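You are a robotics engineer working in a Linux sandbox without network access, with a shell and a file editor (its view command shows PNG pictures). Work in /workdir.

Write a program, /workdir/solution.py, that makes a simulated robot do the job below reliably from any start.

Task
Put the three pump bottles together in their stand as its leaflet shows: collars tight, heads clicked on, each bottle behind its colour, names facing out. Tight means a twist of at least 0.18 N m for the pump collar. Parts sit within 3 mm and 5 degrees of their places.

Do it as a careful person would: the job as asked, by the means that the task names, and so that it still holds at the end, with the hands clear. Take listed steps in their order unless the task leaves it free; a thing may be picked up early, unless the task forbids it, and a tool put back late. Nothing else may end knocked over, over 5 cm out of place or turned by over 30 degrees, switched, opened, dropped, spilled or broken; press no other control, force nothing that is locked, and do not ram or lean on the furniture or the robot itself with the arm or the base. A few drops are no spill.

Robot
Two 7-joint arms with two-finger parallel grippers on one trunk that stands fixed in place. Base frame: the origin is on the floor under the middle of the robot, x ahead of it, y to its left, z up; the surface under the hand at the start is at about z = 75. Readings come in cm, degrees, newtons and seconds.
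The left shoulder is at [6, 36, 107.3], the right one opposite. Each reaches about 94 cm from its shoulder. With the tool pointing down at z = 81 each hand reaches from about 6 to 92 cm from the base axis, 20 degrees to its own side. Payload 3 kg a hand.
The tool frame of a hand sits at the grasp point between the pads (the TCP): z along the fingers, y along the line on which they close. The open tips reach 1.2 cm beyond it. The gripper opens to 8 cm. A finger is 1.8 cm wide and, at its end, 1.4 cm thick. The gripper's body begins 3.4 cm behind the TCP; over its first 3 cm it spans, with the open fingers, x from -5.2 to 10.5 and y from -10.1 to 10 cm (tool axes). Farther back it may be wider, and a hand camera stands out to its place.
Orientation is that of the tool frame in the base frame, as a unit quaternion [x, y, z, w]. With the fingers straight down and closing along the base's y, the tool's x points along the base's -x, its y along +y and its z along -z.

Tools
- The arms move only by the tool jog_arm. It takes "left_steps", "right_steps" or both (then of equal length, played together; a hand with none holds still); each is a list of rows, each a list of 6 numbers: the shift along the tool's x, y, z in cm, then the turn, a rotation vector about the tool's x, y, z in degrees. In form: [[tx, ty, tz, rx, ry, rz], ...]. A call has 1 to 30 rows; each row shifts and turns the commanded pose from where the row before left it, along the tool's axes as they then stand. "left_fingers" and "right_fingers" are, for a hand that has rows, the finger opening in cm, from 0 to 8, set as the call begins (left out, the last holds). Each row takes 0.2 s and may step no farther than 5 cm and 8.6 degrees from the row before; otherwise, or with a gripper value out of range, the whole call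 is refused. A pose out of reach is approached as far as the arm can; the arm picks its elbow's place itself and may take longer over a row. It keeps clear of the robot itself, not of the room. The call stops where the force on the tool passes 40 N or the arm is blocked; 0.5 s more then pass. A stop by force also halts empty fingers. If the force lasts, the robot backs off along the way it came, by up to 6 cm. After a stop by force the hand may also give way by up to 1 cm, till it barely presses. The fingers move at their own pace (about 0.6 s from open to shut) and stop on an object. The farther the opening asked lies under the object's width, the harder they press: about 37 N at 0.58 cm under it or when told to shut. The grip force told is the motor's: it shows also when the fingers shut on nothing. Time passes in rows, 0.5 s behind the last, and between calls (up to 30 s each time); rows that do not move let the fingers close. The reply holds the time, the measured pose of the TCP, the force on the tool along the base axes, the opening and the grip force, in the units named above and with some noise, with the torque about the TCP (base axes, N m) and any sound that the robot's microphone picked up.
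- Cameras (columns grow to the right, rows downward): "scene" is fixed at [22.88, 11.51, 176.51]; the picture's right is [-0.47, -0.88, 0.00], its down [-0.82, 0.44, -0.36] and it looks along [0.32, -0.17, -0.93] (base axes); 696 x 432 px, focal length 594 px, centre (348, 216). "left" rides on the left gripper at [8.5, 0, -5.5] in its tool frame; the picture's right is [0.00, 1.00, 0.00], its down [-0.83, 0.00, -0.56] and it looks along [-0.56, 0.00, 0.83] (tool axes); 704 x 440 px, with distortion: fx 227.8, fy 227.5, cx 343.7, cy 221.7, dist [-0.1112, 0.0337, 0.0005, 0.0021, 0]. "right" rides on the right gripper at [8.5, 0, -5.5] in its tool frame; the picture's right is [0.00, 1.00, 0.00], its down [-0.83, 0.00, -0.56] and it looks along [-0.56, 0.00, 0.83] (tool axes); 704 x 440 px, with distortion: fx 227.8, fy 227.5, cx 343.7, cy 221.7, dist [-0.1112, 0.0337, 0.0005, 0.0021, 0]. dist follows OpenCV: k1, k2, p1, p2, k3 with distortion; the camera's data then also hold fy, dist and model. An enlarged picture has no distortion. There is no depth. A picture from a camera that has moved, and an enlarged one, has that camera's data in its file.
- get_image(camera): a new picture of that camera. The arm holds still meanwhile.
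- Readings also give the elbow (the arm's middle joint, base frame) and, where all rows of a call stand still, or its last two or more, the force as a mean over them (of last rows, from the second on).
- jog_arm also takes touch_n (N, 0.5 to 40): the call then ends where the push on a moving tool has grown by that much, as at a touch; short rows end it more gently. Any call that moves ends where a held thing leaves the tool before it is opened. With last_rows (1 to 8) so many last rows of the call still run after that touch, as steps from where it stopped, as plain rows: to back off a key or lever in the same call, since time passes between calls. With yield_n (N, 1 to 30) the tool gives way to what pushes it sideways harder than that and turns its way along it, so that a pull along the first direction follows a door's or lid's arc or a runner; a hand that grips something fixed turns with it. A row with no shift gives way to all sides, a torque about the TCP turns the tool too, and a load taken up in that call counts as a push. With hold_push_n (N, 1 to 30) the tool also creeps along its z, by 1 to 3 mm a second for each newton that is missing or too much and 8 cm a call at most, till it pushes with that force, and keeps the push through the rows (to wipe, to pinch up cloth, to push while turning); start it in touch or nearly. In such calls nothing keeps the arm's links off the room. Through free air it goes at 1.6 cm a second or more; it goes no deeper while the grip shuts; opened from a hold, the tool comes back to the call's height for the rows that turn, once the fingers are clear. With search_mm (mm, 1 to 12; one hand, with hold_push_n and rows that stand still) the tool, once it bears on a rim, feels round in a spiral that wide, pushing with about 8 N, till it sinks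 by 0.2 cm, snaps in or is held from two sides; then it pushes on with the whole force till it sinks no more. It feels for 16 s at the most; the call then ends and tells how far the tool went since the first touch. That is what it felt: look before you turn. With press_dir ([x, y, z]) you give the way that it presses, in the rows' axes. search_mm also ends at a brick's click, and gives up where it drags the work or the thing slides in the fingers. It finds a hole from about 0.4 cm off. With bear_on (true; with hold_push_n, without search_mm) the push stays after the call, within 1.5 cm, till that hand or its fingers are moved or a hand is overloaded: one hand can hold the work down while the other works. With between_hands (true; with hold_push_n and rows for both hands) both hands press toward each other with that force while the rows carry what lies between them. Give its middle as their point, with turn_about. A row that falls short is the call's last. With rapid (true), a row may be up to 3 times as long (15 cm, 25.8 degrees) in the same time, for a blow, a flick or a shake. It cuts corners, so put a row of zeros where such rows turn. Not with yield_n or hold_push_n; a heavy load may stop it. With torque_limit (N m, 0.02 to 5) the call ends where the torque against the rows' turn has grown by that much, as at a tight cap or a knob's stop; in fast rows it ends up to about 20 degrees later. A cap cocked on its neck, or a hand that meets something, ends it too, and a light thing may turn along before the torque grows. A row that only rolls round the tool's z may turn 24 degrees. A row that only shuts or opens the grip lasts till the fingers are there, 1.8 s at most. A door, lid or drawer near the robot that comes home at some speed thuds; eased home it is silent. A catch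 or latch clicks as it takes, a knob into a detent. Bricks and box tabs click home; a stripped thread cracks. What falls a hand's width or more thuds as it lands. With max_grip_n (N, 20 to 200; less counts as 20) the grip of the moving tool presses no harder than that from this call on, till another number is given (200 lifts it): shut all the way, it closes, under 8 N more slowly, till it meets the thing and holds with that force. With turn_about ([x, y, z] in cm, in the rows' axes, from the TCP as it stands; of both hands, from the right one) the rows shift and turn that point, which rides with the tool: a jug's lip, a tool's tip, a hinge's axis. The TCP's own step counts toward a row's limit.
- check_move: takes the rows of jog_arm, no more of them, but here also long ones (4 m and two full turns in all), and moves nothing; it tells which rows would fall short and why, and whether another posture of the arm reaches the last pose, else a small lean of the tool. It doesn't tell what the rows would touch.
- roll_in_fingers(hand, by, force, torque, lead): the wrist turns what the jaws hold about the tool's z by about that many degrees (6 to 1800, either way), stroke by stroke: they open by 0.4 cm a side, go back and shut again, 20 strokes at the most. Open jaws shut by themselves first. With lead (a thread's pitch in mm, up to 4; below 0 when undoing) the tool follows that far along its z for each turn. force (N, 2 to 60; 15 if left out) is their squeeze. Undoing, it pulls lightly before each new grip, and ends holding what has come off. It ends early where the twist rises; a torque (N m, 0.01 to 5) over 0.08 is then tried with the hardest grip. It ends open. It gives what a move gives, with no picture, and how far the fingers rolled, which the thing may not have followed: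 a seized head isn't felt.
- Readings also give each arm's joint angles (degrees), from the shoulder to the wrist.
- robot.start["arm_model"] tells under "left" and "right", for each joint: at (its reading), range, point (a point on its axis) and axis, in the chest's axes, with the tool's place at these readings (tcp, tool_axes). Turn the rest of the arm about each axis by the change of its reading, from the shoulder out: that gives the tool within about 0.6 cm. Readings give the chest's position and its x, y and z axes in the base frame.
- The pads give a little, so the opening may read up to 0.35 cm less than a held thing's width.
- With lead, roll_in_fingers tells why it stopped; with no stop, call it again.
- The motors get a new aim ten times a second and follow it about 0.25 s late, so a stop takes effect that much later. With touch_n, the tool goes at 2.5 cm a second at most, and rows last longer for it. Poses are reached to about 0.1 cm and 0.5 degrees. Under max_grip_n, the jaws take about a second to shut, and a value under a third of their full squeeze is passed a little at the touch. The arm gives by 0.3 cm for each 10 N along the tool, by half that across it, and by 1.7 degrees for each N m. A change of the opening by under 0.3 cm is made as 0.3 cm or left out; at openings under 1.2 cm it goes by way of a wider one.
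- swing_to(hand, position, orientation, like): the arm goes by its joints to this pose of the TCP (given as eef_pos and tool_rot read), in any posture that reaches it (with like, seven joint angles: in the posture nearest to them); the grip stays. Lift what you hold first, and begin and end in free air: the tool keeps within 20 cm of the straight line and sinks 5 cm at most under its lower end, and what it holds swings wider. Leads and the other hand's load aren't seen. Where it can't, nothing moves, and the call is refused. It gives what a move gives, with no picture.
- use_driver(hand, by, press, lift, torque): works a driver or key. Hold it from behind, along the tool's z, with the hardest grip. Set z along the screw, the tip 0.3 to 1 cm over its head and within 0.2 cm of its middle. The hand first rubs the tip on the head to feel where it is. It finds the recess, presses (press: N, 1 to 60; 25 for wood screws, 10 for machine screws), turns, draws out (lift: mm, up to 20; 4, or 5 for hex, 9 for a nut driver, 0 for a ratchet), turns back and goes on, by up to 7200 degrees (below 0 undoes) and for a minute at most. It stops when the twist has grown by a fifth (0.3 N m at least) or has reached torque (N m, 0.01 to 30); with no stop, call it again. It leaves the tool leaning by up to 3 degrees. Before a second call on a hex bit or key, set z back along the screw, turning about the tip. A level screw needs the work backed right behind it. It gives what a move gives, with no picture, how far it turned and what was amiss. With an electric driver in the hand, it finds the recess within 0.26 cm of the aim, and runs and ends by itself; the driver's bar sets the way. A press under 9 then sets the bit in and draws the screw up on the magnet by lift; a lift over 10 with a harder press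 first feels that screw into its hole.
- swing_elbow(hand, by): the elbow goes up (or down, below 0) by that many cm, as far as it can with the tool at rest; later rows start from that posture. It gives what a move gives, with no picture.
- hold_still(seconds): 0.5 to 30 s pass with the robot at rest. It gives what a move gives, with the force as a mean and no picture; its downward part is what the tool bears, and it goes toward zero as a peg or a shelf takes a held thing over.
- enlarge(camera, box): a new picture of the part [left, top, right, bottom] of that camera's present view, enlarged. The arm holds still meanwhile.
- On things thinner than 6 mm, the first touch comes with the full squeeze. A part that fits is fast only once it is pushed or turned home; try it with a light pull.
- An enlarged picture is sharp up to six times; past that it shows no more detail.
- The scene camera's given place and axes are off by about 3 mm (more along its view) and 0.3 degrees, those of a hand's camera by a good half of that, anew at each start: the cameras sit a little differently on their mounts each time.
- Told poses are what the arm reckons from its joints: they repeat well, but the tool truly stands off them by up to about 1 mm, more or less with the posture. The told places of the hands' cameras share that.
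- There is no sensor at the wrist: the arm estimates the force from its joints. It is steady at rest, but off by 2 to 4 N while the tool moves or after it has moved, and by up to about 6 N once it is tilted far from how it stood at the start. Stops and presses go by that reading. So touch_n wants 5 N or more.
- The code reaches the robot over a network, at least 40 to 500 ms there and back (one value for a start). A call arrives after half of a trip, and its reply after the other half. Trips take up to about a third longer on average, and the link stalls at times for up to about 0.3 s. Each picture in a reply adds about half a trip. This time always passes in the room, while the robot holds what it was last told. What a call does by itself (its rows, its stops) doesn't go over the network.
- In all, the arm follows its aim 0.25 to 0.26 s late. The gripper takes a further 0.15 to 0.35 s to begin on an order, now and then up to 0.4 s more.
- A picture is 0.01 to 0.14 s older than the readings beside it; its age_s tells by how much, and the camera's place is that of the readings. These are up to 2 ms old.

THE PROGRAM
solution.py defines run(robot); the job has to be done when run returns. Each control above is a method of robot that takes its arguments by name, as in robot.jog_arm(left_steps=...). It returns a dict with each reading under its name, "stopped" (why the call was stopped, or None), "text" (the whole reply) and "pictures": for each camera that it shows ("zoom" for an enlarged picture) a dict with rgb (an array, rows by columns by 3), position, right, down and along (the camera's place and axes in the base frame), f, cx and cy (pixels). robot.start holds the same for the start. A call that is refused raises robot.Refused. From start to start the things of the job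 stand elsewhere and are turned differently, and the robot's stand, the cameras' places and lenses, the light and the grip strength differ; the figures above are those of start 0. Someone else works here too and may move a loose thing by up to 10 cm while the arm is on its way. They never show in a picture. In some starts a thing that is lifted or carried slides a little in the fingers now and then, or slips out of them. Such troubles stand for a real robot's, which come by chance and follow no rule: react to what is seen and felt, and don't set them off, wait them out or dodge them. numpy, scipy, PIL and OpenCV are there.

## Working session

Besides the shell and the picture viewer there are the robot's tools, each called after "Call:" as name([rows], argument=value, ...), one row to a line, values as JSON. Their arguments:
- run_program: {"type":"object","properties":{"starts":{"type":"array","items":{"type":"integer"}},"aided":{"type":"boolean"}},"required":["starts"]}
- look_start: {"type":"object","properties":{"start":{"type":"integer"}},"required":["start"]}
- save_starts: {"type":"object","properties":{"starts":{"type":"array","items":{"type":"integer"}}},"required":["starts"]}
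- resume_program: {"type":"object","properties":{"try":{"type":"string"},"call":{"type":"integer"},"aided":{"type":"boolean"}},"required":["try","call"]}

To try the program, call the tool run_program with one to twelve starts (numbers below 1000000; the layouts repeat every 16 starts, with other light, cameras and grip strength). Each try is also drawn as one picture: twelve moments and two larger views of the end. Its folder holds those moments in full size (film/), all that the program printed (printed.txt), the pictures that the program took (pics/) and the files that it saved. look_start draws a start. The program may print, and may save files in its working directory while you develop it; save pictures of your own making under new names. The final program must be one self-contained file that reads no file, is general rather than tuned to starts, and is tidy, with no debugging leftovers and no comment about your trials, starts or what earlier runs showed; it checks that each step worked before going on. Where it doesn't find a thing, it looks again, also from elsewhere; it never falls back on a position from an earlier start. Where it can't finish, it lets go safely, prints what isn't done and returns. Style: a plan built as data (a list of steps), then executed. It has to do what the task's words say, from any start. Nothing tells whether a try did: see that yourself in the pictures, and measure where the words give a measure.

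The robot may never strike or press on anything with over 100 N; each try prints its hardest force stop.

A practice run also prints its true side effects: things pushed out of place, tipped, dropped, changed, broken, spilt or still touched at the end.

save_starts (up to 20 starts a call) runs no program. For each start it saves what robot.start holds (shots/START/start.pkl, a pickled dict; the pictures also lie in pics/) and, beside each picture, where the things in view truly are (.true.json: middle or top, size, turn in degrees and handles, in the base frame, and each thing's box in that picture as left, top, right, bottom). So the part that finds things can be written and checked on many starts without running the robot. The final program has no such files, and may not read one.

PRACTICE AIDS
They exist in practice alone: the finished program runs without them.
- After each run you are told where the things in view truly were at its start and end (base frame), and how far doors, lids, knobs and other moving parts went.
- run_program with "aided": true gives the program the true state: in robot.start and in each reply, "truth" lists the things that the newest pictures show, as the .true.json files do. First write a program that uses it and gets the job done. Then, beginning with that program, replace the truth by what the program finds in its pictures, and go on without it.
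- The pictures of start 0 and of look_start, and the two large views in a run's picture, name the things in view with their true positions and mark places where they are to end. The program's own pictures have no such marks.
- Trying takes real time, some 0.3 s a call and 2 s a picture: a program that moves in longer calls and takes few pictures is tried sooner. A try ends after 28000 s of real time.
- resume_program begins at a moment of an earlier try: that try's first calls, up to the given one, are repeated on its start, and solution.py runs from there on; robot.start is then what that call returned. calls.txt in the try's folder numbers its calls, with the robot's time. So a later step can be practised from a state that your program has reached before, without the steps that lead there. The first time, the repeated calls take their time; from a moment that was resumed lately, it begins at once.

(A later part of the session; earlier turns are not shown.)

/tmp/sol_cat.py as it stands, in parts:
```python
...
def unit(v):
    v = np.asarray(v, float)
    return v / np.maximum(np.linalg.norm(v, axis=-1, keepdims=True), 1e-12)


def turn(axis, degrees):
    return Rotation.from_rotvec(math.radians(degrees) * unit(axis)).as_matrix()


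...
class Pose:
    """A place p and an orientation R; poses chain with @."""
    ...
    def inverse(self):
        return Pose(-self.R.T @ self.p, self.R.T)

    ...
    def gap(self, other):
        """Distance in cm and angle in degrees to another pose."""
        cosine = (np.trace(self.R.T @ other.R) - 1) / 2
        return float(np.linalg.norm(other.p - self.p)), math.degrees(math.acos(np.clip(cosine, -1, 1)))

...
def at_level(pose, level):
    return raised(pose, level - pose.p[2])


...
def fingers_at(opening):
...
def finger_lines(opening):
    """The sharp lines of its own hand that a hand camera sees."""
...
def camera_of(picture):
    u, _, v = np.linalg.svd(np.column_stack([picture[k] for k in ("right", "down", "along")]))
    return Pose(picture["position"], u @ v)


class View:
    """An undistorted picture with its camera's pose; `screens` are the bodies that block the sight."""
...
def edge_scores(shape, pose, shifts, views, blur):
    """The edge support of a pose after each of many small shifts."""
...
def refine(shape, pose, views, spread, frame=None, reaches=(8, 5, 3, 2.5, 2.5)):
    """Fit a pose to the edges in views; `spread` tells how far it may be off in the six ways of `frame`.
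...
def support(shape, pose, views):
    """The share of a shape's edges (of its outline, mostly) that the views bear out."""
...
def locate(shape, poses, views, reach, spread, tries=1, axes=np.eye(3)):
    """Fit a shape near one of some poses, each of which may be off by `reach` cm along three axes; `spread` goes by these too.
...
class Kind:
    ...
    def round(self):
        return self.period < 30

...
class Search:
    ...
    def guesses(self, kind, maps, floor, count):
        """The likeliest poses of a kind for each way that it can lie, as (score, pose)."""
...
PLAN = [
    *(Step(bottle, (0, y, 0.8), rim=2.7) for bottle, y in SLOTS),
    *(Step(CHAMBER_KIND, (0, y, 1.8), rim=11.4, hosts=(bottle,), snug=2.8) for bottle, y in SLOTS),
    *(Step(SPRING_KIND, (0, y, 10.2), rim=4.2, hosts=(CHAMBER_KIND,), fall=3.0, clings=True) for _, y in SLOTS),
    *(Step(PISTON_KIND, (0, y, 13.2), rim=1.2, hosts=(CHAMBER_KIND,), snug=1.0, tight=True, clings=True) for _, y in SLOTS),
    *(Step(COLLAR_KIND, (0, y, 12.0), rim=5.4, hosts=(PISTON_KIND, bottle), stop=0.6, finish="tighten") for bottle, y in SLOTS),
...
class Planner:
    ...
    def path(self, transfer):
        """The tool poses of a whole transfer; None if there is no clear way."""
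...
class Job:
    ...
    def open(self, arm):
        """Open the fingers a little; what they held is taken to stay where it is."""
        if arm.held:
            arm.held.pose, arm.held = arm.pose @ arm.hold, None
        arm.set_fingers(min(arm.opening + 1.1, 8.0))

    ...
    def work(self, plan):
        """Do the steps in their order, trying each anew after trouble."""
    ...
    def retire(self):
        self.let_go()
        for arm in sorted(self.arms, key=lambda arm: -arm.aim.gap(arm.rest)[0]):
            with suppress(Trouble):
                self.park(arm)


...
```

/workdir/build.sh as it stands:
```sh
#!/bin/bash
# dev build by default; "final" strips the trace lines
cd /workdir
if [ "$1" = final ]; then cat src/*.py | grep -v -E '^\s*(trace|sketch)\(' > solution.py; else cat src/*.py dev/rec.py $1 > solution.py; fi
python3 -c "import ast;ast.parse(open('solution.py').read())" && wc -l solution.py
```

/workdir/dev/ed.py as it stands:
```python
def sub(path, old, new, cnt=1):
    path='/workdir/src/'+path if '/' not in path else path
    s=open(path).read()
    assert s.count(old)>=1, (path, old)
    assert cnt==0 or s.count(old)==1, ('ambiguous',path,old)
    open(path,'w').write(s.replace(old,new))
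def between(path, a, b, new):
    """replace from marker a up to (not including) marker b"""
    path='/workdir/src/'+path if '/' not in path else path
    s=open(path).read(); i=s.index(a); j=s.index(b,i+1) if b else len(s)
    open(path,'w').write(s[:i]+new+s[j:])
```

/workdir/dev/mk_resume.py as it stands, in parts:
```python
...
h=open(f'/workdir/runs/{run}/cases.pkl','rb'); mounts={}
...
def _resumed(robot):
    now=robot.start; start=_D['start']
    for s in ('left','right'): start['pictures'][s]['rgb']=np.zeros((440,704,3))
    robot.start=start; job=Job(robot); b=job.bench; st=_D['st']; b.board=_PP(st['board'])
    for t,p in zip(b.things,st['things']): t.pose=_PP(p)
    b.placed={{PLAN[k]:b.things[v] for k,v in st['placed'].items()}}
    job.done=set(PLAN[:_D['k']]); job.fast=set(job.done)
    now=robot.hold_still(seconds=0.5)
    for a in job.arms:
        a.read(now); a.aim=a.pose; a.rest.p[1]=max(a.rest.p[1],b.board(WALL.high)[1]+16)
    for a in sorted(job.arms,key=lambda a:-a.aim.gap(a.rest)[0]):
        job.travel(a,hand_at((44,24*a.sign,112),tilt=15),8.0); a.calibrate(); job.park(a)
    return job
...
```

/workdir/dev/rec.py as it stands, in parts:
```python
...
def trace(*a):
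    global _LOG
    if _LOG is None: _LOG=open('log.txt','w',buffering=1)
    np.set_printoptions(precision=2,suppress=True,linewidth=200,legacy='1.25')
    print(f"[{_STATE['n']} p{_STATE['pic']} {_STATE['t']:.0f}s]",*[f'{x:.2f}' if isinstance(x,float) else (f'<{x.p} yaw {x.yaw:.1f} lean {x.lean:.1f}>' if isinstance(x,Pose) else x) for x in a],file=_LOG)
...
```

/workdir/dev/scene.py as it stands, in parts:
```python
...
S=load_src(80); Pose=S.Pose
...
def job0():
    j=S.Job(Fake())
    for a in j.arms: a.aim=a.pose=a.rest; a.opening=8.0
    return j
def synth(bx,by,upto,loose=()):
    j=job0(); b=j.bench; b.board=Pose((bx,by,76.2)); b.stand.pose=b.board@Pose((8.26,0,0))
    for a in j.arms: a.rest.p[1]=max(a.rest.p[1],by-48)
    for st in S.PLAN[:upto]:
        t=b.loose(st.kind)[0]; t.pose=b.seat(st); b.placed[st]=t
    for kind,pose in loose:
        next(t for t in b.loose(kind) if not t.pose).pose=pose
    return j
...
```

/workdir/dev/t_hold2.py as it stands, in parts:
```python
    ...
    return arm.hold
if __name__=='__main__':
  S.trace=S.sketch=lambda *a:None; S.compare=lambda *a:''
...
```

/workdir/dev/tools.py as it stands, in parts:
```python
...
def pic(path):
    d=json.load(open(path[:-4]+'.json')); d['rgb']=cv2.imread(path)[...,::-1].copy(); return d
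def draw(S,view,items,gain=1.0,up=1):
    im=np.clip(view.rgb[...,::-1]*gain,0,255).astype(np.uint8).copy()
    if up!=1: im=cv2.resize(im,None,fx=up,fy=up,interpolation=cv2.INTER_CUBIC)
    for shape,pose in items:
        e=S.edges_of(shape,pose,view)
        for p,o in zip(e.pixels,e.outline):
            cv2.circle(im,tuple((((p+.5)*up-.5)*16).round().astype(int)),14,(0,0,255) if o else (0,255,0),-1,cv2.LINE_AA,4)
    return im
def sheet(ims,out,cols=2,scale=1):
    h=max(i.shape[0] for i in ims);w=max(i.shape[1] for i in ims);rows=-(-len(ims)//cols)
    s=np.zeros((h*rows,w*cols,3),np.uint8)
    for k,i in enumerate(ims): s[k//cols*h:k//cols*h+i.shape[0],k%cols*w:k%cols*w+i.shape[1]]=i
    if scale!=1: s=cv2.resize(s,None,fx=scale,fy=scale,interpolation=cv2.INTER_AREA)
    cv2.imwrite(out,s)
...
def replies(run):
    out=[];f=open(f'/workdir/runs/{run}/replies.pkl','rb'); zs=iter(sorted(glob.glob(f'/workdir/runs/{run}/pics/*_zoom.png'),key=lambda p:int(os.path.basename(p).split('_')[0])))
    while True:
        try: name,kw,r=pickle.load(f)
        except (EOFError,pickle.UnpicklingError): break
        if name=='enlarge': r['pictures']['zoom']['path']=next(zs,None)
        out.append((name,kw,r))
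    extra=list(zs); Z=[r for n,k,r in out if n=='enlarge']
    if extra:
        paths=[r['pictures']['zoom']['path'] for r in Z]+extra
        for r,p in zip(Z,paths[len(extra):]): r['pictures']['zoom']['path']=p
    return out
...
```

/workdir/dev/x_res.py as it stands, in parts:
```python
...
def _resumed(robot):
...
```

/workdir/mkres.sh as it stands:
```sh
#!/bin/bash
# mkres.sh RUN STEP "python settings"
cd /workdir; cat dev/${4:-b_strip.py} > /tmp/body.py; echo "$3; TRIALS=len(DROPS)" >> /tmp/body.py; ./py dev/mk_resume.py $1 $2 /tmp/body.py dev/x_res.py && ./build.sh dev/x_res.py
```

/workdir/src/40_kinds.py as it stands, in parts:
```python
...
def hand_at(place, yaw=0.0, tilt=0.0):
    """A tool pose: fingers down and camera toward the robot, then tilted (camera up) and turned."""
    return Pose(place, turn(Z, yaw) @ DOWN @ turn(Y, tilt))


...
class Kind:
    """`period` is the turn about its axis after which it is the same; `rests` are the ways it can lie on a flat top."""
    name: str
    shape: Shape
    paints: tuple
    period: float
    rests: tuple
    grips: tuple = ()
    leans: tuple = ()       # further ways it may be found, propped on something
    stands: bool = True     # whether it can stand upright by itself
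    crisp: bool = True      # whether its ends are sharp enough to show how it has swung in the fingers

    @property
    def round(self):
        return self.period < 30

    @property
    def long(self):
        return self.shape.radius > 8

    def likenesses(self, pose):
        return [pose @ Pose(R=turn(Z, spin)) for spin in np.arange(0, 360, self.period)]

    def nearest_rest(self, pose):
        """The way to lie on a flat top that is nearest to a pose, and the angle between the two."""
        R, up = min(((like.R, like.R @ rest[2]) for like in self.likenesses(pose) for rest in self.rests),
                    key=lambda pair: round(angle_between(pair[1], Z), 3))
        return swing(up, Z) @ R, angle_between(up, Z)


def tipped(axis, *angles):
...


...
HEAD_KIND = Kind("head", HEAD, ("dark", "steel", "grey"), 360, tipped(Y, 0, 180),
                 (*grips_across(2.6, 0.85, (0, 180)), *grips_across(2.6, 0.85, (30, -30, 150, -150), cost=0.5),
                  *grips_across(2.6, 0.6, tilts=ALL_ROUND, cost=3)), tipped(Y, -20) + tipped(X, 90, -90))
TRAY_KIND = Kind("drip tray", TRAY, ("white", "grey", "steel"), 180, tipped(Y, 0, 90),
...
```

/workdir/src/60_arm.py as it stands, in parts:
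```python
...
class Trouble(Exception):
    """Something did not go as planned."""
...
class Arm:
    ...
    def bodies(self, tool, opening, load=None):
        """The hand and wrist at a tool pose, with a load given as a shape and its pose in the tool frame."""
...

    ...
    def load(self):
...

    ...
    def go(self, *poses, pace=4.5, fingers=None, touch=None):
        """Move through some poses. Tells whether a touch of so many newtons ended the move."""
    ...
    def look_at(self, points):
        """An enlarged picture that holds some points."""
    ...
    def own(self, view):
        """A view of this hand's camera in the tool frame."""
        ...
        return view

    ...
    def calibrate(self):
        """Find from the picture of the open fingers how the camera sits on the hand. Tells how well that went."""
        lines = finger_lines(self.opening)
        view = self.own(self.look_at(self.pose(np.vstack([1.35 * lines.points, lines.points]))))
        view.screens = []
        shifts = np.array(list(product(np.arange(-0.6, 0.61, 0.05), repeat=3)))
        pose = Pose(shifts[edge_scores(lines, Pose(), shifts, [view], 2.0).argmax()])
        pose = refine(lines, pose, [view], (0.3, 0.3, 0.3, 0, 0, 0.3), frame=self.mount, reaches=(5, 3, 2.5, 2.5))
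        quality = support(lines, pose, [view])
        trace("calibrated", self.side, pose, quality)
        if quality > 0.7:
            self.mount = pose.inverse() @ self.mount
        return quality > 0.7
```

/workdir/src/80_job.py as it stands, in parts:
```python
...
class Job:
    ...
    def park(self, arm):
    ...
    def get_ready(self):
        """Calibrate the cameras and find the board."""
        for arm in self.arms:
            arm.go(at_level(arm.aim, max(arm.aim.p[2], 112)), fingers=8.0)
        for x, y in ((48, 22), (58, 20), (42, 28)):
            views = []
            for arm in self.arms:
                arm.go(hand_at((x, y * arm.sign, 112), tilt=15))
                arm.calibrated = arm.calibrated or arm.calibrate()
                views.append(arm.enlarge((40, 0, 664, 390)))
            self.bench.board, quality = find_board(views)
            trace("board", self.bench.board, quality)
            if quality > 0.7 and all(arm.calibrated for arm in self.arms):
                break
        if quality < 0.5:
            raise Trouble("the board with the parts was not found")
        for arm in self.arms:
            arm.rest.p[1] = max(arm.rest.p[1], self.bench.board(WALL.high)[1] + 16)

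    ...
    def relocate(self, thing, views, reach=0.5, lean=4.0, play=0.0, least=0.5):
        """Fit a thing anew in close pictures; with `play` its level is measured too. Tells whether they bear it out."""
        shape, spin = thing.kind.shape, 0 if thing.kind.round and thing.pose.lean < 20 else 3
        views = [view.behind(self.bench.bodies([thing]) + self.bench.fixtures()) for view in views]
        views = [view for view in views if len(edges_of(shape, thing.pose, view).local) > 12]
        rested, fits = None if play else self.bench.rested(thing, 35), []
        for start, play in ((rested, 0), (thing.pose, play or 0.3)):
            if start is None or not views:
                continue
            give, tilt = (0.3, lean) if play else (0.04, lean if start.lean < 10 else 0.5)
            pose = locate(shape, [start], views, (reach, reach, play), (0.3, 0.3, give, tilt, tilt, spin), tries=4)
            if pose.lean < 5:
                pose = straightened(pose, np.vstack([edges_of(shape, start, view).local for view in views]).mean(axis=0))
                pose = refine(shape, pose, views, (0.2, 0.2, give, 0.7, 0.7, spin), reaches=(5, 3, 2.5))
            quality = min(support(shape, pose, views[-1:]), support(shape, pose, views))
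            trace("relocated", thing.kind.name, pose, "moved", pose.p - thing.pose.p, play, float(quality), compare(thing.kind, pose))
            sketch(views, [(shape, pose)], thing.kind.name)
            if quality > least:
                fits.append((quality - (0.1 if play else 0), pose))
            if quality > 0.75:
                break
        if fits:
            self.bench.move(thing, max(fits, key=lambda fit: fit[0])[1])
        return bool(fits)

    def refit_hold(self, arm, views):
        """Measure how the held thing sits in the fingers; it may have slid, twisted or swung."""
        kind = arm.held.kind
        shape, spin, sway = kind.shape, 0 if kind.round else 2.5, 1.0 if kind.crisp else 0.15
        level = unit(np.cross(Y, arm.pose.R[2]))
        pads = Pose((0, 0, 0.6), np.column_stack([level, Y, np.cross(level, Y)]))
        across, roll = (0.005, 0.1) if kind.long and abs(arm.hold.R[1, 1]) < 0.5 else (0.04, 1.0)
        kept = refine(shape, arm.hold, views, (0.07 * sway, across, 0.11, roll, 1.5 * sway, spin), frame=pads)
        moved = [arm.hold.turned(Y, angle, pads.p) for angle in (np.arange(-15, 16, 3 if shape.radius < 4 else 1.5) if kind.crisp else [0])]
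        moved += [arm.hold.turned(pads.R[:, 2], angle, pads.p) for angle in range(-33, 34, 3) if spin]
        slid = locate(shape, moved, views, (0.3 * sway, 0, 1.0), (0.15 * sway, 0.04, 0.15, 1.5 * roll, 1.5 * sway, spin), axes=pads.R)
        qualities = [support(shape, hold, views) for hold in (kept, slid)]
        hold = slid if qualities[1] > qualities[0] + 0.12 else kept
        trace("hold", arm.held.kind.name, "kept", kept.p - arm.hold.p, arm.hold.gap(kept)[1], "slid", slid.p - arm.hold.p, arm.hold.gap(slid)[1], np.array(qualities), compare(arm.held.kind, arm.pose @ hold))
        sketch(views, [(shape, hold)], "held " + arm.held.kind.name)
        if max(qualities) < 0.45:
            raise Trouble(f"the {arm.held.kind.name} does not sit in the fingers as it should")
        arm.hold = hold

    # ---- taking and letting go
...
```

View /workdir/v/a.png

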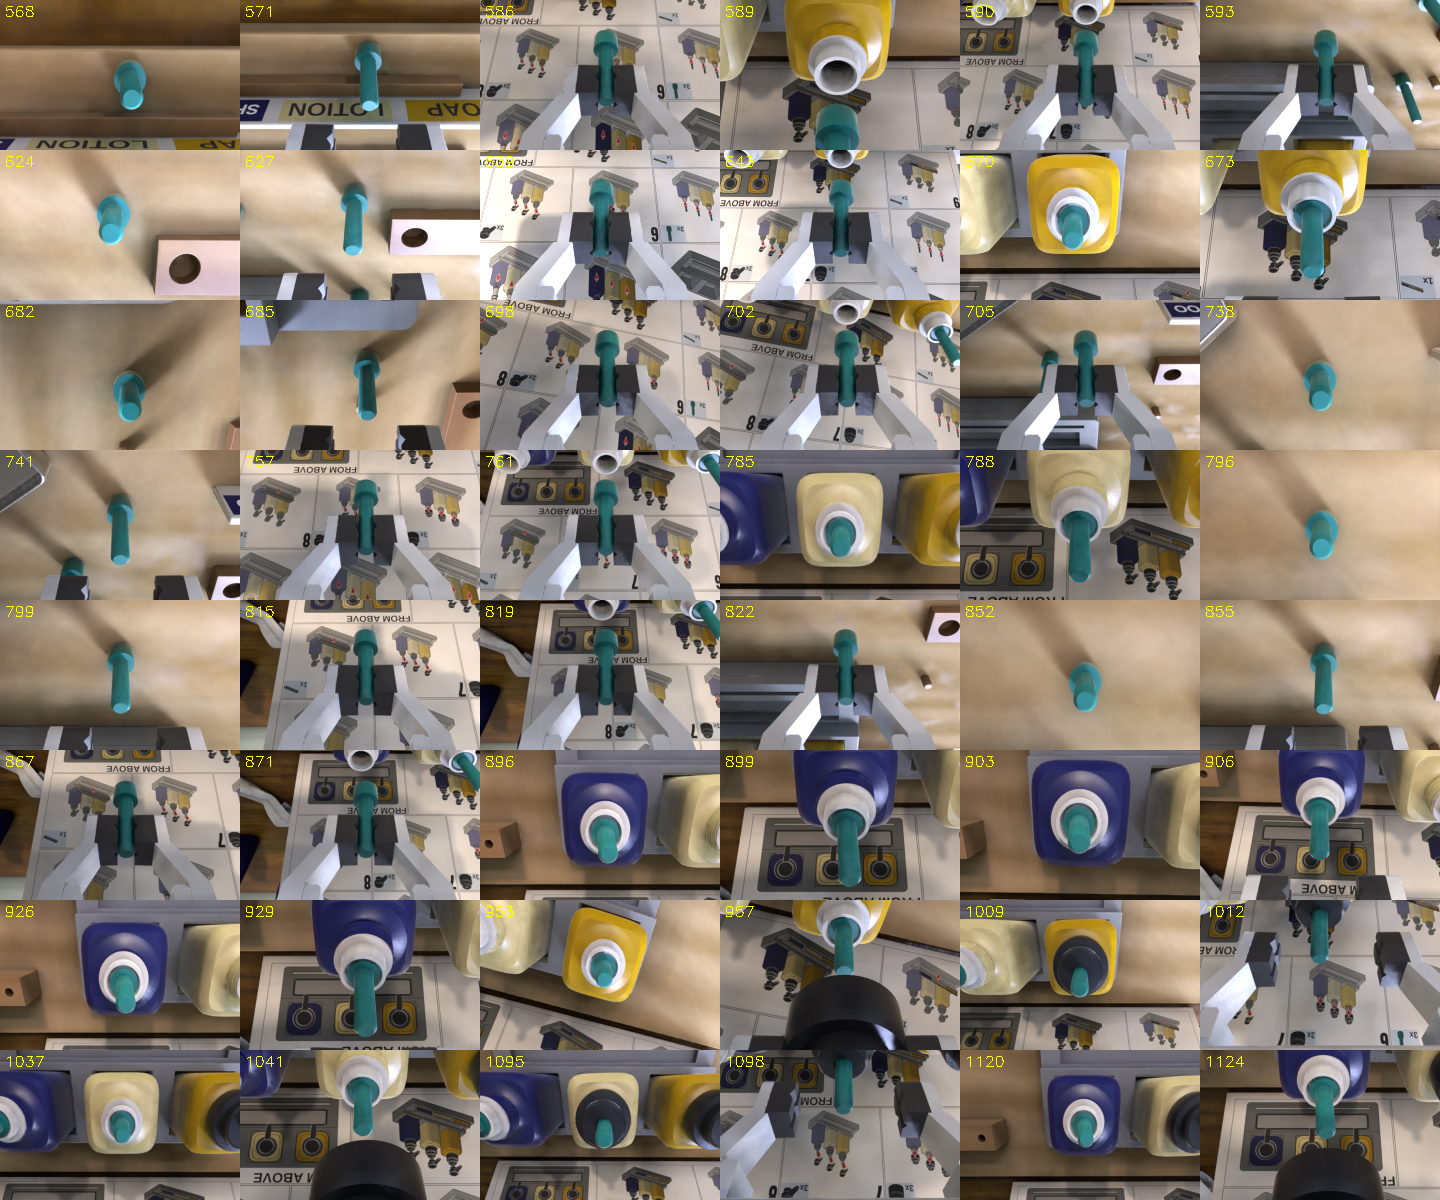

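```bash
cd /workdir && cat > dev/t_cal.py <<'EOF'
"""calibration replay from saved pictures of final-build runs"""
from scene import *
import re
def pics(run):
    d=f'/workdir/runs/{run}/pics/'; return {int(os.path.basename(p).split('_')[0]):p for p in glob.glob(d+'*_zoom.png')}
def told_mount():
    return Pose((8.5,0,-5.5),np.column_stack([(0,1,0),S.unit((-0.83,0,-0.56)),S.unit((-0.56,0,0.83))]))
def cal(p,mount,opening=8.0):
    lines=S.finger_lines(opening); view=S.View(pic(p),mount)
    shifts=np.array(list(S.product(np.arange(-0.6,0.61,0.05),repeat=3)))
    pose=Pose(shifts[S.edge_scores(lines,Pose(),shifts,[view],2.0).argmax()])
    pose=S.refine(lines,pose,[view],(0.3,0.3,0.3,0,0,0.3),frame=mount,reaches=(5,3,2.5,2.5))
    return pose,S.support(lines,pose,[view]),view
if __name__=='__main__':
    m=job0().arms[0].mount; print(m.p,m.R)
    ims=[]
    for run in sorted(os.path.basename(d) for d in glob.glob('/workdir/runs/03[78]_*')):
        P_=pics(run); ks=sorted(P_)[:4]
        for k in (ks[0],ks[2]):
            pose,q,v=cal(P_[k],m); print(run,k,pose.p.round(2),round(pose.gap(Pose())[1],2),round(q,2))
            if '160' in run: ims.append(draw(S,v,[(S.finger_lines(8.0),pose)]))
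    sheet(ims,'/workdir/v/a.png')
EOF
./py dev/t_cal.py; head -12 runs/038_start160/calls.txt; ls runs/038_start160/pics | grep -v zoom
```

```text
[ 8.41  0.04 -5.47] [[ 0.001 -0.827 -0.562]
 [ 1.     0.002 -0.   ]
 [ 0.001 -0.562  0.827]]
037_start156 4 [-0.03  0.15 -0.06] 0.03 0.98
037_start156 8 [ 0.08  0.11 -0.33] 0.03 0.95
037_start157 4 [ 0.05  0.05 -0.17] 0.09 0.91
037_start157 8 [-0.14  0.15 -0.22] 0.19 0.95
038_start158 4 [0.04 0.16 0.04] 0.11 0.98
038_start158 8 [ 0.25 -0.35 -0.36] 0.16 0.98
038_start159 4 [-0.11  0.12 -0.17] 0.04 0.99
038_start159 8 [-0.07  0.25 -0.05] 0.12 0.94
038_start160 4 [-0.19  0.02 -0.1 ] 0.08 0.98
038_start160 8 [ 0.28 -0.1   0.07] 0.04 0.85
038_start161 4 [-0.03 -0.08 -0.29] 0.02 0.95
038_start161 8 [-0.1  -0.02 -0.11] 0.08 0.96
038_start162 4 [ 0.1   0.02 -0.36] 0.05 0.97
038_start162 8 [-0.29  0.03 -0.14] 0.06 0.96
038_start163 4 [-0.11 -0.    0.02] 0.0 0.92
038_start163 8 [-0.07  0.17  0.24] 0.02 0.94
038_start164 4 [-0.01 -0.1   0.12] 0.12 0.92
038_start164 7 [-0.28 -0.05 -0.  ] 0.11 0.97
038_start165 4 [ 0.16 -0.07 -0.14] 0.31 0.95
038_start165 8 [-0.25  0.14 -0.02] 0.09 0.96
038_start166 4 [-0.09 -0.06 -0.42] 0.03 0.98
038_start166 8 [-0.1  -0.05 -0.02] 0.0 0.97
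038_start167 4 [-0.07  0.07  0.19] 0.09 0.96
038_start167 8 [-0.09 -0.04 -0.01] 0.14 0.98
1 1.4 s jog_arm
2 2.8 s jog_arm
3 4.1 s jog_arm
4 4.4 s enlarge
5 5.0 s enlarge
6 6.6 s jog_arm
7 6.9 s enlarge
8 7.5 s enlarge
9 10.9 s jog_arm
10 13.9 s jog_arm
11 14.2 s enlarge
12 16.6 s jog_arm
000_left.json
000_left.png
000_right.json
000_right.png
000_scene.json
000_scene.png
```

View /workdir/v/a.png

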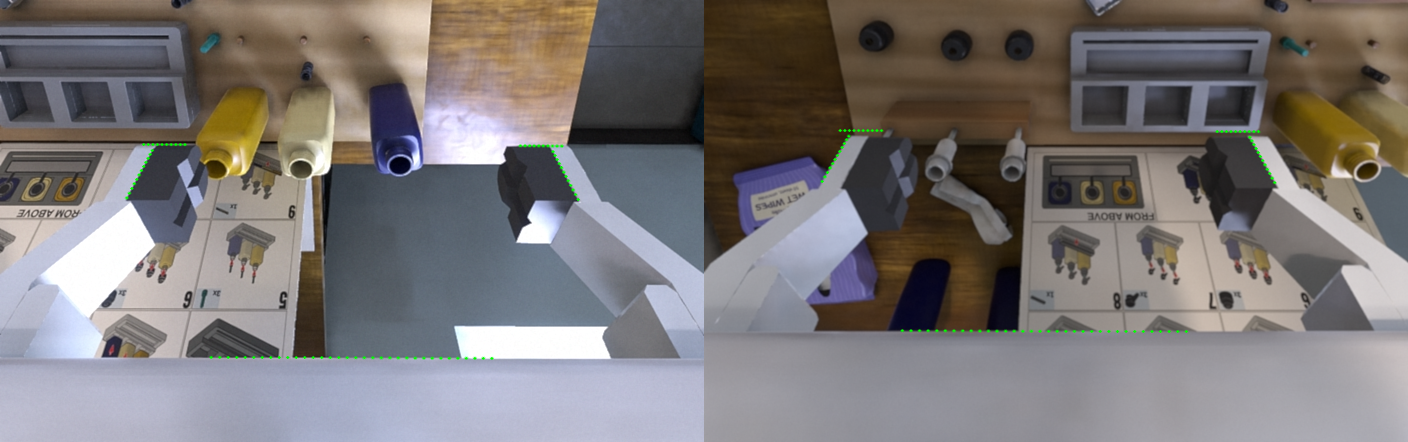

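```bash
cd /workdir && grep -h calibrated runs/0{28,30,32}_*/log.txt | awk '{print $NF}' | sort -n | head -8 | tr '\n' ' '; echo; grep -n "calibrat" src/*.py; sed -n '/^def finger_lines/,/^$/p' src/20_models.py; sed -n '/def within_reach/,/^$/p;/    def go(/,/^$/p' src/60_arm.py;  sed -n '/    def go(/,+32p' src/60_arm.py; grep -n "WALL\b\|LEAFLET" src/20_models.py
```

```text
0.88 0.89 0.90 0.91 0.91 0.92 0.92 0.92 
src/60_arm.py:19:        self.held, self.hold, self.calibrated = None, None, False
src/60_arm.py:222:    def calibrate(self):
src/60_arm.py:231:        trace("calibrated", self.side, pose, quality)
src/80_job.py:121:                arm.calibrated = arm.calibrated or arm.calibrate()
src/80_job.py:125:            if quality > 0.7 and all(arm.calibrated for arm in self.arms):
def finger_lines(opening):
    """The sharp lines of its own hand that a hand camera sees."""
    lines = [np.array([[1.92, -2, -3.5], [1.92, 2, -3.5]])]
    for side in (1, -1):
        lines += [np.array([[0.89, side * (opening / 2 + 0.95), z] for z in (-0.5, 0.9)]),
                  np.array([[0.89, side * (opening / 2 + y), 1.02] for y in (0.15, 1.3)])]
    return Shape([], marks=lines)
    def within_reach(self, tool):
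        """The tool pose, drawn toward the shoulder if it is too far off."""
        for _ in range(3):
            tool = tool.shifted(max(self.posture(tool)[0] - 68, 0) * unit((self.shoulder - tool.p) * (1, 1, 0)))
        return tool

    def go(self, *poses, pace=4.5, fingers=None, touch=None):
        """Move through some poses. Tells whether a touch of so many newtons ended the move."""
        touched = self.jog(poses, pace, touch_n=touch, **{f"{self.side}_fingers": fingers})
        distance, angle = self.pose.gap(self.aim)
        if distance > 0.5 or angle > 2 or "out of reach" in self.text:
            trace("short", self.side, self.pose.p, "for", self.aim.p, angle, self.joints)
            self.aim = self.pose
            if distance > 2 or angle > 8:
                raise Trouble(f"the {self.side} arm fell short")
        return touched

    def go(self, *poses, pace=4.5, fingers=None, touch=None):
        """Move through some poses. Tells whether a touch of so many newtons ended the move."""
        touched = self.jog(poses, pace, touch_n=touch, **{f"{self.side}_fingers": fingers})
        distance, angle = self.pose.gap(self.aim)
        if distance > 0.5 or angle > 2 or "out of reach" in self.text:
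            trace("short", self.side, self.pose.p, "for", self.aim.p, angle, self.joints)
            self.aim = self.pose
            if distance > 2 or angle > 8:
                raise Trouble(f"the {self.side} arm fell short")
        return touched

    def settle(self, goal, point=(0, 0, 0), pace=1.0):
        """Bring the tool to a pose, and a point that rides with it to within the arm's play. Tells whether nothing held it back."""
        idle = self.force
        self.go(goal, goal, pace=pace)
        for _ in range(4):
            miss = goal(point) - self.pose(point)
            if np.linalg.norm(self.force - idle) > 9:
                return False
            if np.linalg.norm(miss[:2]) < 0.035 and abs(miss[2]) < 0.07 and self.pose.gap(goal)[1] < 0.6:
                break
            self.aim = self.pose.toward(goal, 0.25)
            self.go(goal, goal)
        trace("settled", _, goal(point) - self.pose(point), self.pose.gap(goal)[1])
        return self.pose.gap(goal)[0] < 0.3

    def press(self, stride, most):
        """Push straight down stride by stride, up to a force. Yields the force after each stride."""
        start, idle = self.pose, self.force[2]
        for _ in range(30):
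            pose = self.aim.shifted(0.5 * (start.p - self.pose.p) * (1, 1, 0) - stride * Z)
            self.jog([pose] * 3, 1.0)
            trace("press", self.pose.p, self.force, "snap" in self.text)
31:WALL = Shape([box(-50, 60, -75, -64, -2, 70)])
```

```bash
cd /workdir && cp -r src /tmp/src_038 && cat > /tmp/fix.py <<'EOF'
from ed import sub, between
between('60_arm.py','    def calibrate(self):',None,'''    def calibrate(self, poses):
        """Find how the camera sits on the hand, from pictures of the open fingers at some poses with unlike backgrounds."""
        lines, views = finger_lines(self.opening), []
        for pose in poses:
            self.go(pose)
            views.append(self.own(self.look_at(self.pose(np.vstack([1.35 * lines.points, lines.points])))))
            views[-1].screens = []
        shifts = np.array(list(product(np.arange(-0.6, 0.61, 0.05), repeat=3)))
        pose = Pose(shifts[edge_scores(lines, Pose(), shifts, views, 2.0).argmax()])
        pose = refine(lines, pose, views, (0.3, 0.3, 0.3, 0, 0, 0.3), frame=self.mount, reaches=(5, 3, 2.5, 2.5))
        trace("calibrated", self.side, pose, np.array([support(lines, pose, [view]) for view in views]))
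        if support(lines, pose, views) > 0.7:
            self.mount = pose.inverse() @ self.mount
''')
sub('60_arm.py','self.held, self.hold, self.calibrated = None, None, False','self.held, self.hold = None, None')
sub('80_job.py','''            arm.go(at_level(arm.aim, max(arm.aim.p[2], 112)), fingers=8.0)
''','''            arm.go(at_level(arm.aim, max(arm.aim.p[2], 112)), fingers=8.0)
            arm.calibrate([arm.aim, hand_at((42, 28 * arm.sign, 112), tilt=5), hand_at((48, 22 * arm.sign, 112), tilt=15)])
''')
sub('80_job.py','''                arm.calibrated = arm.calibrated or arm.calibrate()
''','')
sub('80_job.py','if quality > 0.7 and all(arm.calibrated for arm in self.arms):','if quality > 0.7:')
sub('40_kinds.py','''swung in the fingers

''','''swung in the fingers
    swivels: bool = False   # whether it is round but for a small part, so that its turn has to be searched for

''')
sub('40_kinds.py','tipped(Y, -20) + tipped(X, 90, -90))','tipped(Y, -20) + tipped(X, 90, -90), swivels=True)')
sub('80_job.py','''            pose = locate(shape, [start], views, (reach, reach, play), (0.3, 0.3, give, tilt, tilt, spin), tries=4)
''','''            guesses = [[start]]
            if thing.kind.swivels:
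                guesses.append([start @ Pose(R=turn(Z, angle)) for angle in range(-42, 43, 3)])
            pose = max((locate(shape, poses, views, (reach, reach, play), (0.3, 0.3, give, tilt, tilt, spin), tries=4) for poses in guesses),
                       key=lambda pose: support(shape, pose, views))
''')
sub('80_job.py','''        """Measure how the held thing sits in the fingers; it may have slid, twisted or swung."""
''','''        """Measure how the held thing sits in the fingers; it may have slid, twisted or swung, even between the pictures."""
''')
sub('80_job.py','''        if max(qualities) < 0.45:
            raise Trouble(f"the {arm.held.kind.name} does not sit in the fingers as it should")
        arm.hold = hold
''','''        if support(shape, hold, views[-1:]) < support(shape, hold, views[:1]) - (0.1 if kind.crisp else 0.25):
            self.refit_hold(arm, views[-1:])
        elif max(qualities) < 0.45:
            raise Trouble(f"the {arm.held.kind.name} does not sit in the fingers as it should")
        else:
            arm.hold = hold
''')
sub('/workdir/dev/mk_resume.py','a.calibrate(); job.park(a)','a.calibrate([a.aim,hand_at((42,28*a.sign,112),tilt=5),hand_at((48,22*a.sign,112),tilt=15)]); job.park(a)')
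EOF
./py /tmp/fix.py && cat > dev/t_159.py <<'EOF'
from t_cal import *
import types
S.compare=lambda *a:''
S.trace=lambda *a:print('  ',*[np.round(x,2) if isinstance(x,(float,np.ndarray)) else (f'<{x.p} yaw {x.yaw:.1f} lean {x.lean:.1f}>' if isinstance(x,Pose) else x) for x in a])
run='038_start159'; Q=pics(run); m=job0().arms[0].mount
pose,q,_=cal(Q[8],m); mount=pose.inverse()@m
fingers=[(S.fingers_at(2.5),Pose())]
c=next(c for c in load0 if c['what']=='hold' and c['kind']=='head') if 0 else None
import cases
c=next(c for c in cases.load('032_start144') if c['what']=='hold' and c['kind']=='head')
scr=cases.bodies(c['views'][0]['screens'])
vs=[S.View(pic(Q[k]),mount,scr) for k in (919,923)]
tool=S.camera_of(pic(Q[923]))@m.inverse()
arm=types.SimpleNamespace(held=types.SimpleNamespace(kind=S.HEAD_KIND),pose=tool,hold=S.HEAD_KIND.grips[0].tool.inverse())
j=job0(); j.refit_hold(arm,vs); h=tool@arm.hold; print('hold',h.p,h.yaw,h.lean,[round(S.support(S.HEAD,arm.hold,[v]),2) for v in vs])
ims=[draw(S,vs[1],[(S.HEAD,arm.hold)],1.5)]
j=synth(50.5,-4,16); th=j.bench.placed[S.PLAN[15]]
vs=[S.View(pic(Q[k]),S.camera_of(pic(Q[k]))@m.inverse()@mount) for k in (952,955)]
import time;t=time.time()
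print(j.relocate(th,vs,play=1.05),th.pose.p,th.pose.yaw,time.time()-t)
sheet(ims+[draw(S,v,[(S.HEAD,th.pose)],1.5) for v in vs],'/workdir/v/a.png')
EOF
./py dev/t_159.py
```

```text
   hold head kept [ 0.06 -0.    0.05] 0.76 slid [-0.02  0.    0.09] 1.18 [0.78 0.79] 
   hold head kept [0.05 0.01 0.07] 0.51 slid [0.1  0.01 0.03] 11.82 [0.63 0.95] 
hold [58.432  3.411 96.424] 11.388202620195342 1.2099374668568128 [np.float64(0.65), np.float64(0.95)]
   relocated head <[58.425  3.262 92.554] yaw 10.8 lean 0.6> moved [-0.34 -0.24  0.  ] 1.05 0.92 
True [58.425  3.262 92.554] 10.755509140068613 5.074026584625244
```

View /workdir/v/a.png

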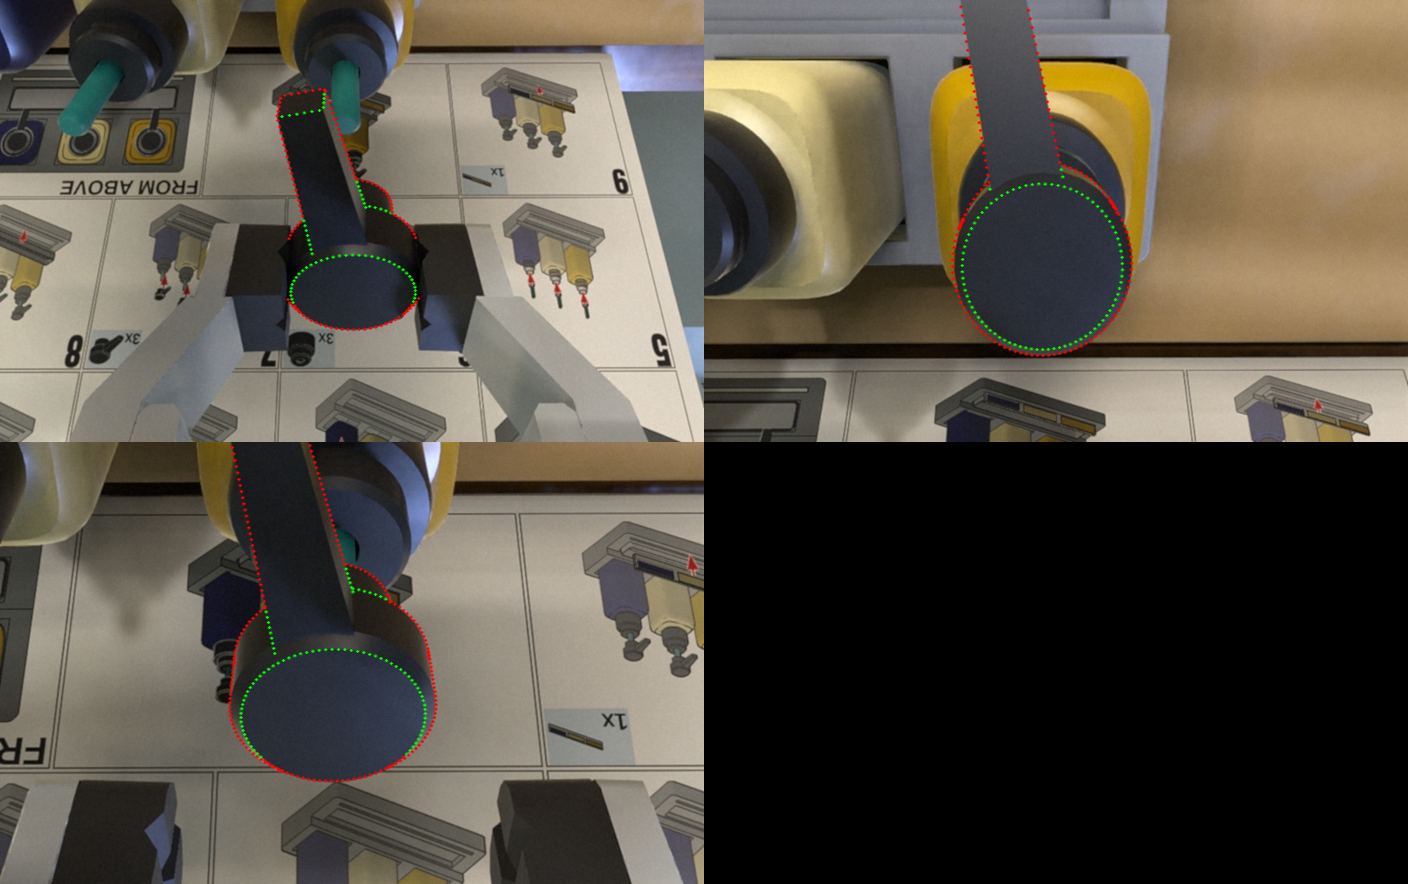

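```bash
cd /workdir && cat > dev/t_heads.py <<'EOF'
"""measure every head at its last check, from the saved pictures of any run"""
from t_cal import *
S.compare=lambda *a:''
def heads(run,ncal=1):
    Q=pics(run); ks=sorted(Q); m=job0().arms[0].mount
    J={k:json.load(open(Q[k][:-4]+'.json')) for k in ks}; pos={k:np.array(J[k]['position']) for k in ks}
    # the check's pair: 6 cm apart in x, camera at z 104.3 and 102.8
    pairs=[(a,b) for a,b in zip(ks,ks[1:]) if abs(pos[a][2]-104.25)<0.35 and abs(pos[b][2]-102.75)<0.35 and abs(pos[a][0]-pos[b][0]-6)<0.2 and abs(J[b]['right'][1]-1)<0.01]
    last={}
    for a,b in pairs: last[round((pos[b][1]-pos[pairs[0][1]][1])/7.4)]=(a,b)
    out=[]
    for slot,(a,b) in last.items():
        vs=[S.View(pic(Q[k]),S.camera_of(J[k])) for k in (a,b)]
        j=synth(50.5,-4,16); th=j.bench.placed[S.PLAN[15]]; j.bench.bodies=lambda but=():[]; j.bench.fixtures=lambda:[]
        th.pose=Pose((pos[b][0]+8.5,pos[b][1],92.55)); log=[]; S.trace=lambda *x:log.append(x)
        ok=j.relocate(th,vs,play=1.05,reach=0.6); out.append('%5.1f(z%.2f q%.2f)'%(th.pose.yaw,th.pose.p[2],log[-1][6]))
    print(run,len(pairs),*out,flush=True)
for r in sys.argv[1:]: heads(os.path.basename(r))
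EOF
(timeout 560 ./py dev/t_heads.py runs/037_* runs/038_* runs/028_* > /tmp/a1.txt 2>&1 &  timeout 560 ./py dev/t_heads.py runs/032_* runs/030_* > /tmp/a2.txt 2>&1; wait); cat /tmp/a1.txt /tmp/a2.txt
```

```text
037_start156 5  -0.2(z92.81 q0.90)  -0.1(z92.86 q0.89)  -0.5(z92.85 q0.94)
037_start157 5  -0.1(z92.78 q0.93)   0.2(z92.73 q0.89)   0.2(z92.58 q0.88)
038_start158 6   0.0(z92.72 q0.92)   0.9(z92.67 q0.91)  -0.3(z92.76 q0.90)
038_start159 5  -1.0(z92.57 q0.90)  -0.3(z92.56 q0.90)  10.9(z92.60 q0.92)
038_start160 7  -0.0(z92.15 q0.90)   0.0(z92.55 q0.45)   0.3(z92.25 q0.88)
038_start161 2  -0.3(z92.61 q0.89)
038_start162 5   0.1(z92.62 q0.91)   0.2(z92.62 q0.89)  -0.1(z93.10 q0.90)
038_start163 6   0.3(z92.56 q0.92)   0.0(z92.24 q0.91)   0.0(z92.14 q0.92)
038_start164 4   0.1(z92.49 q0.91)   0.1(z92.48 q0.87)
038_start165 6   0.2(z92.78 q0.93)   0.2(z92.79 q0.91)  -0.3(z92.56 q0.92)
038_start166 0
038_start167 5  -0.3(z92.35 q0.90)   0.0(z92.42 q0.91)  -0.4(z92.30 q0.90)
028_start112 6  -0.1(z92.30 q0.92)   0.3(z92.40 q0.91)   0.2(z92.41 q0.89)
028_start113 6   0.2(z92.61 q0.77)
028_start114 6   0.1(z92.38 q0.84)  -0.2(z92.46 q0.89)  -0.0(z92.80 q0.91)
028_start115 6  -0.3(z92.55 q0.94)  -0.5(z92.73 q0.90)  -0.1(z92.82 q0.88)
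028_start116 6   0.1(z92.61 q0.91)  -0.0(z92.57 q0.88)
028_start117 0
028_start118 0
028_start119 5  -0.1(z92.75 q0.89)   0.2(z92.73 q0.91)  -0.5(z92.68 q0.92)
028_start120 3   0.0(z92.55 q0.45)   0.0(z92.55 q0.48)
028_start121 6  -0.2(z92.62 q0.93)  -0.3(z92.50 q0.91)  -0.3(z92.49 q0.92)
028_start124 5  -0.5(z92.47 q0.88)  -0.0(z92.57 q0.89)  -0.3(z92.60 q0.92)
028_start127 6   0.3(z92.13 q0.90)   0.2(z92.21 q0.89)   0.2(z92.12 q0.90)
032_start144 5  -0.3(z92.39 q0.93)   0.3(z92.49 q0.88)  -0.0(z92.51 q0.90)
032_start145 2   0.2(z92.28 q0.88)
032_start146 5  -0.4(z92.59 q0.91)  -0.1(z92.50 q0.88)  -0.5(z92.80 q0.89)
032_start147 6  -0.5(z92.42 q0.91)   0.2(z92.58 q0.88)   0.0(z92.46 q0.89)
032_start148 4  -0.3(z92.48 q0.91)  -0.5(z92.54 q0.90)
032_start149 5  -0.1(z92.73 q0.91)   0.1(z92.75 q0.87)   0.5(z92.70 q0.90)
032_start150 0
032_start151 4  -0.1(z92.68 q0.87)  -0.1(z92.80 q0.92)   0.5(z92.71 q0.92)
032_start152 5  -0.3(z92.55 q0.90)   0.1(z92.59 q0.86)  -0.2(z92.56 q0.89)
032_start153 6   0.1(z92.26 q0.90)  -0.1(z92.35 q0.88)  -0.6(z92.35 q0.90)
032_start154 5  -0.2(z92.45 q0.91)  -0.3(z92.41 q0.91)   0.1(z92.34 q0.93)
032_start155 4  -0.3(z93.02 q0.94)   0.0(z92.90 q0.91)  -0.0(z92.47 q0.89)
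030_start130 4  -0.4(z92.69 q0.88)   0.1(z92.44 q0.90)  -0.7(z92.61 q0.91)
030_start131 6  -0.2(z92.27 q0.90)   0.1(z92.82 q0.93)   0.3(z92.84 q0.91)
030_start133 6   0.0(z92.57 q0.90)   0.0(z92.69 q0.89)   0.1(z92.42 q0.84)
030_start134 0
030_start136 5  -0.4(z92.42 q0.92)   0.2(z92.50 q0.88)  -0.4(z92.49 q0.92)
030_start137 5  -0.1(z92.45 q0.90)  -0.3(z92.57 q0.89)  -0.2(z92.47 q0.92)
030_start138 6  -0.4(z92.65 q0.94)  -0.5(z92.62 q0.91)  -0.1(z92.52 q0.90)
030_start139 6   0.8(z92.27 q0.92)  -0.2(z92.33 q0.89)  -0.2(z92.35 q0.89)
030_start140 4  -1.2(z92.42 q0.90)  -0.6(z92.75 q0.91)  -0.2(z92.45 q0.86)
030_start141 5   0.0(z92.54 q0.91)   0.2(z92.38 q0.91)  -0.2(z92.36 q0.89)
030_start142 5   0.7(z92.29 q0.92)  -0.2(z92.29 q0.88)  -0.1(z92.39 q0.90)
030_start143 5  -0.6(z92.70 q0.92)  -0.2(z92.66 q0.90)  -0.4(z92.65 q0.90)
```

```bash
cd /workdir && cat > dev/b_head.py <<'EOF'
def _run(robot):
    job=_resumed(robot); refit=Job.refit_hold; todo=list(DROPS)
    def wrong(s,arm,views):
        refit(s,arm,views)
        if arm.held.kind is HEAD_KIND and len(views)==2 and todo:
            a=todo.pop(0); arm.hold=arm.hold@Pose(R=turn(Z,a)); trace('INJECTED',a)
    Job.refit_hold=wrong
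    job.work(PLAN[:18]); print([step in job.done for step in PLAN[15:18]])
    job.retire()
EOF
./mkres.sh 032_start144 15 "DROPS=[12,-25,6]" b_head.py; awk 'length>140' <(cat src/*.py | grep -v -E '^\s*(trace|sketch)\(')
```

```text
call 840
2300 solution.py
            pose = max((locate(shape, poses, views, (reach, reach, play), (0.3, 0.3, give, tilt, tilt, spin), tries=4) for poses in guesses),
```

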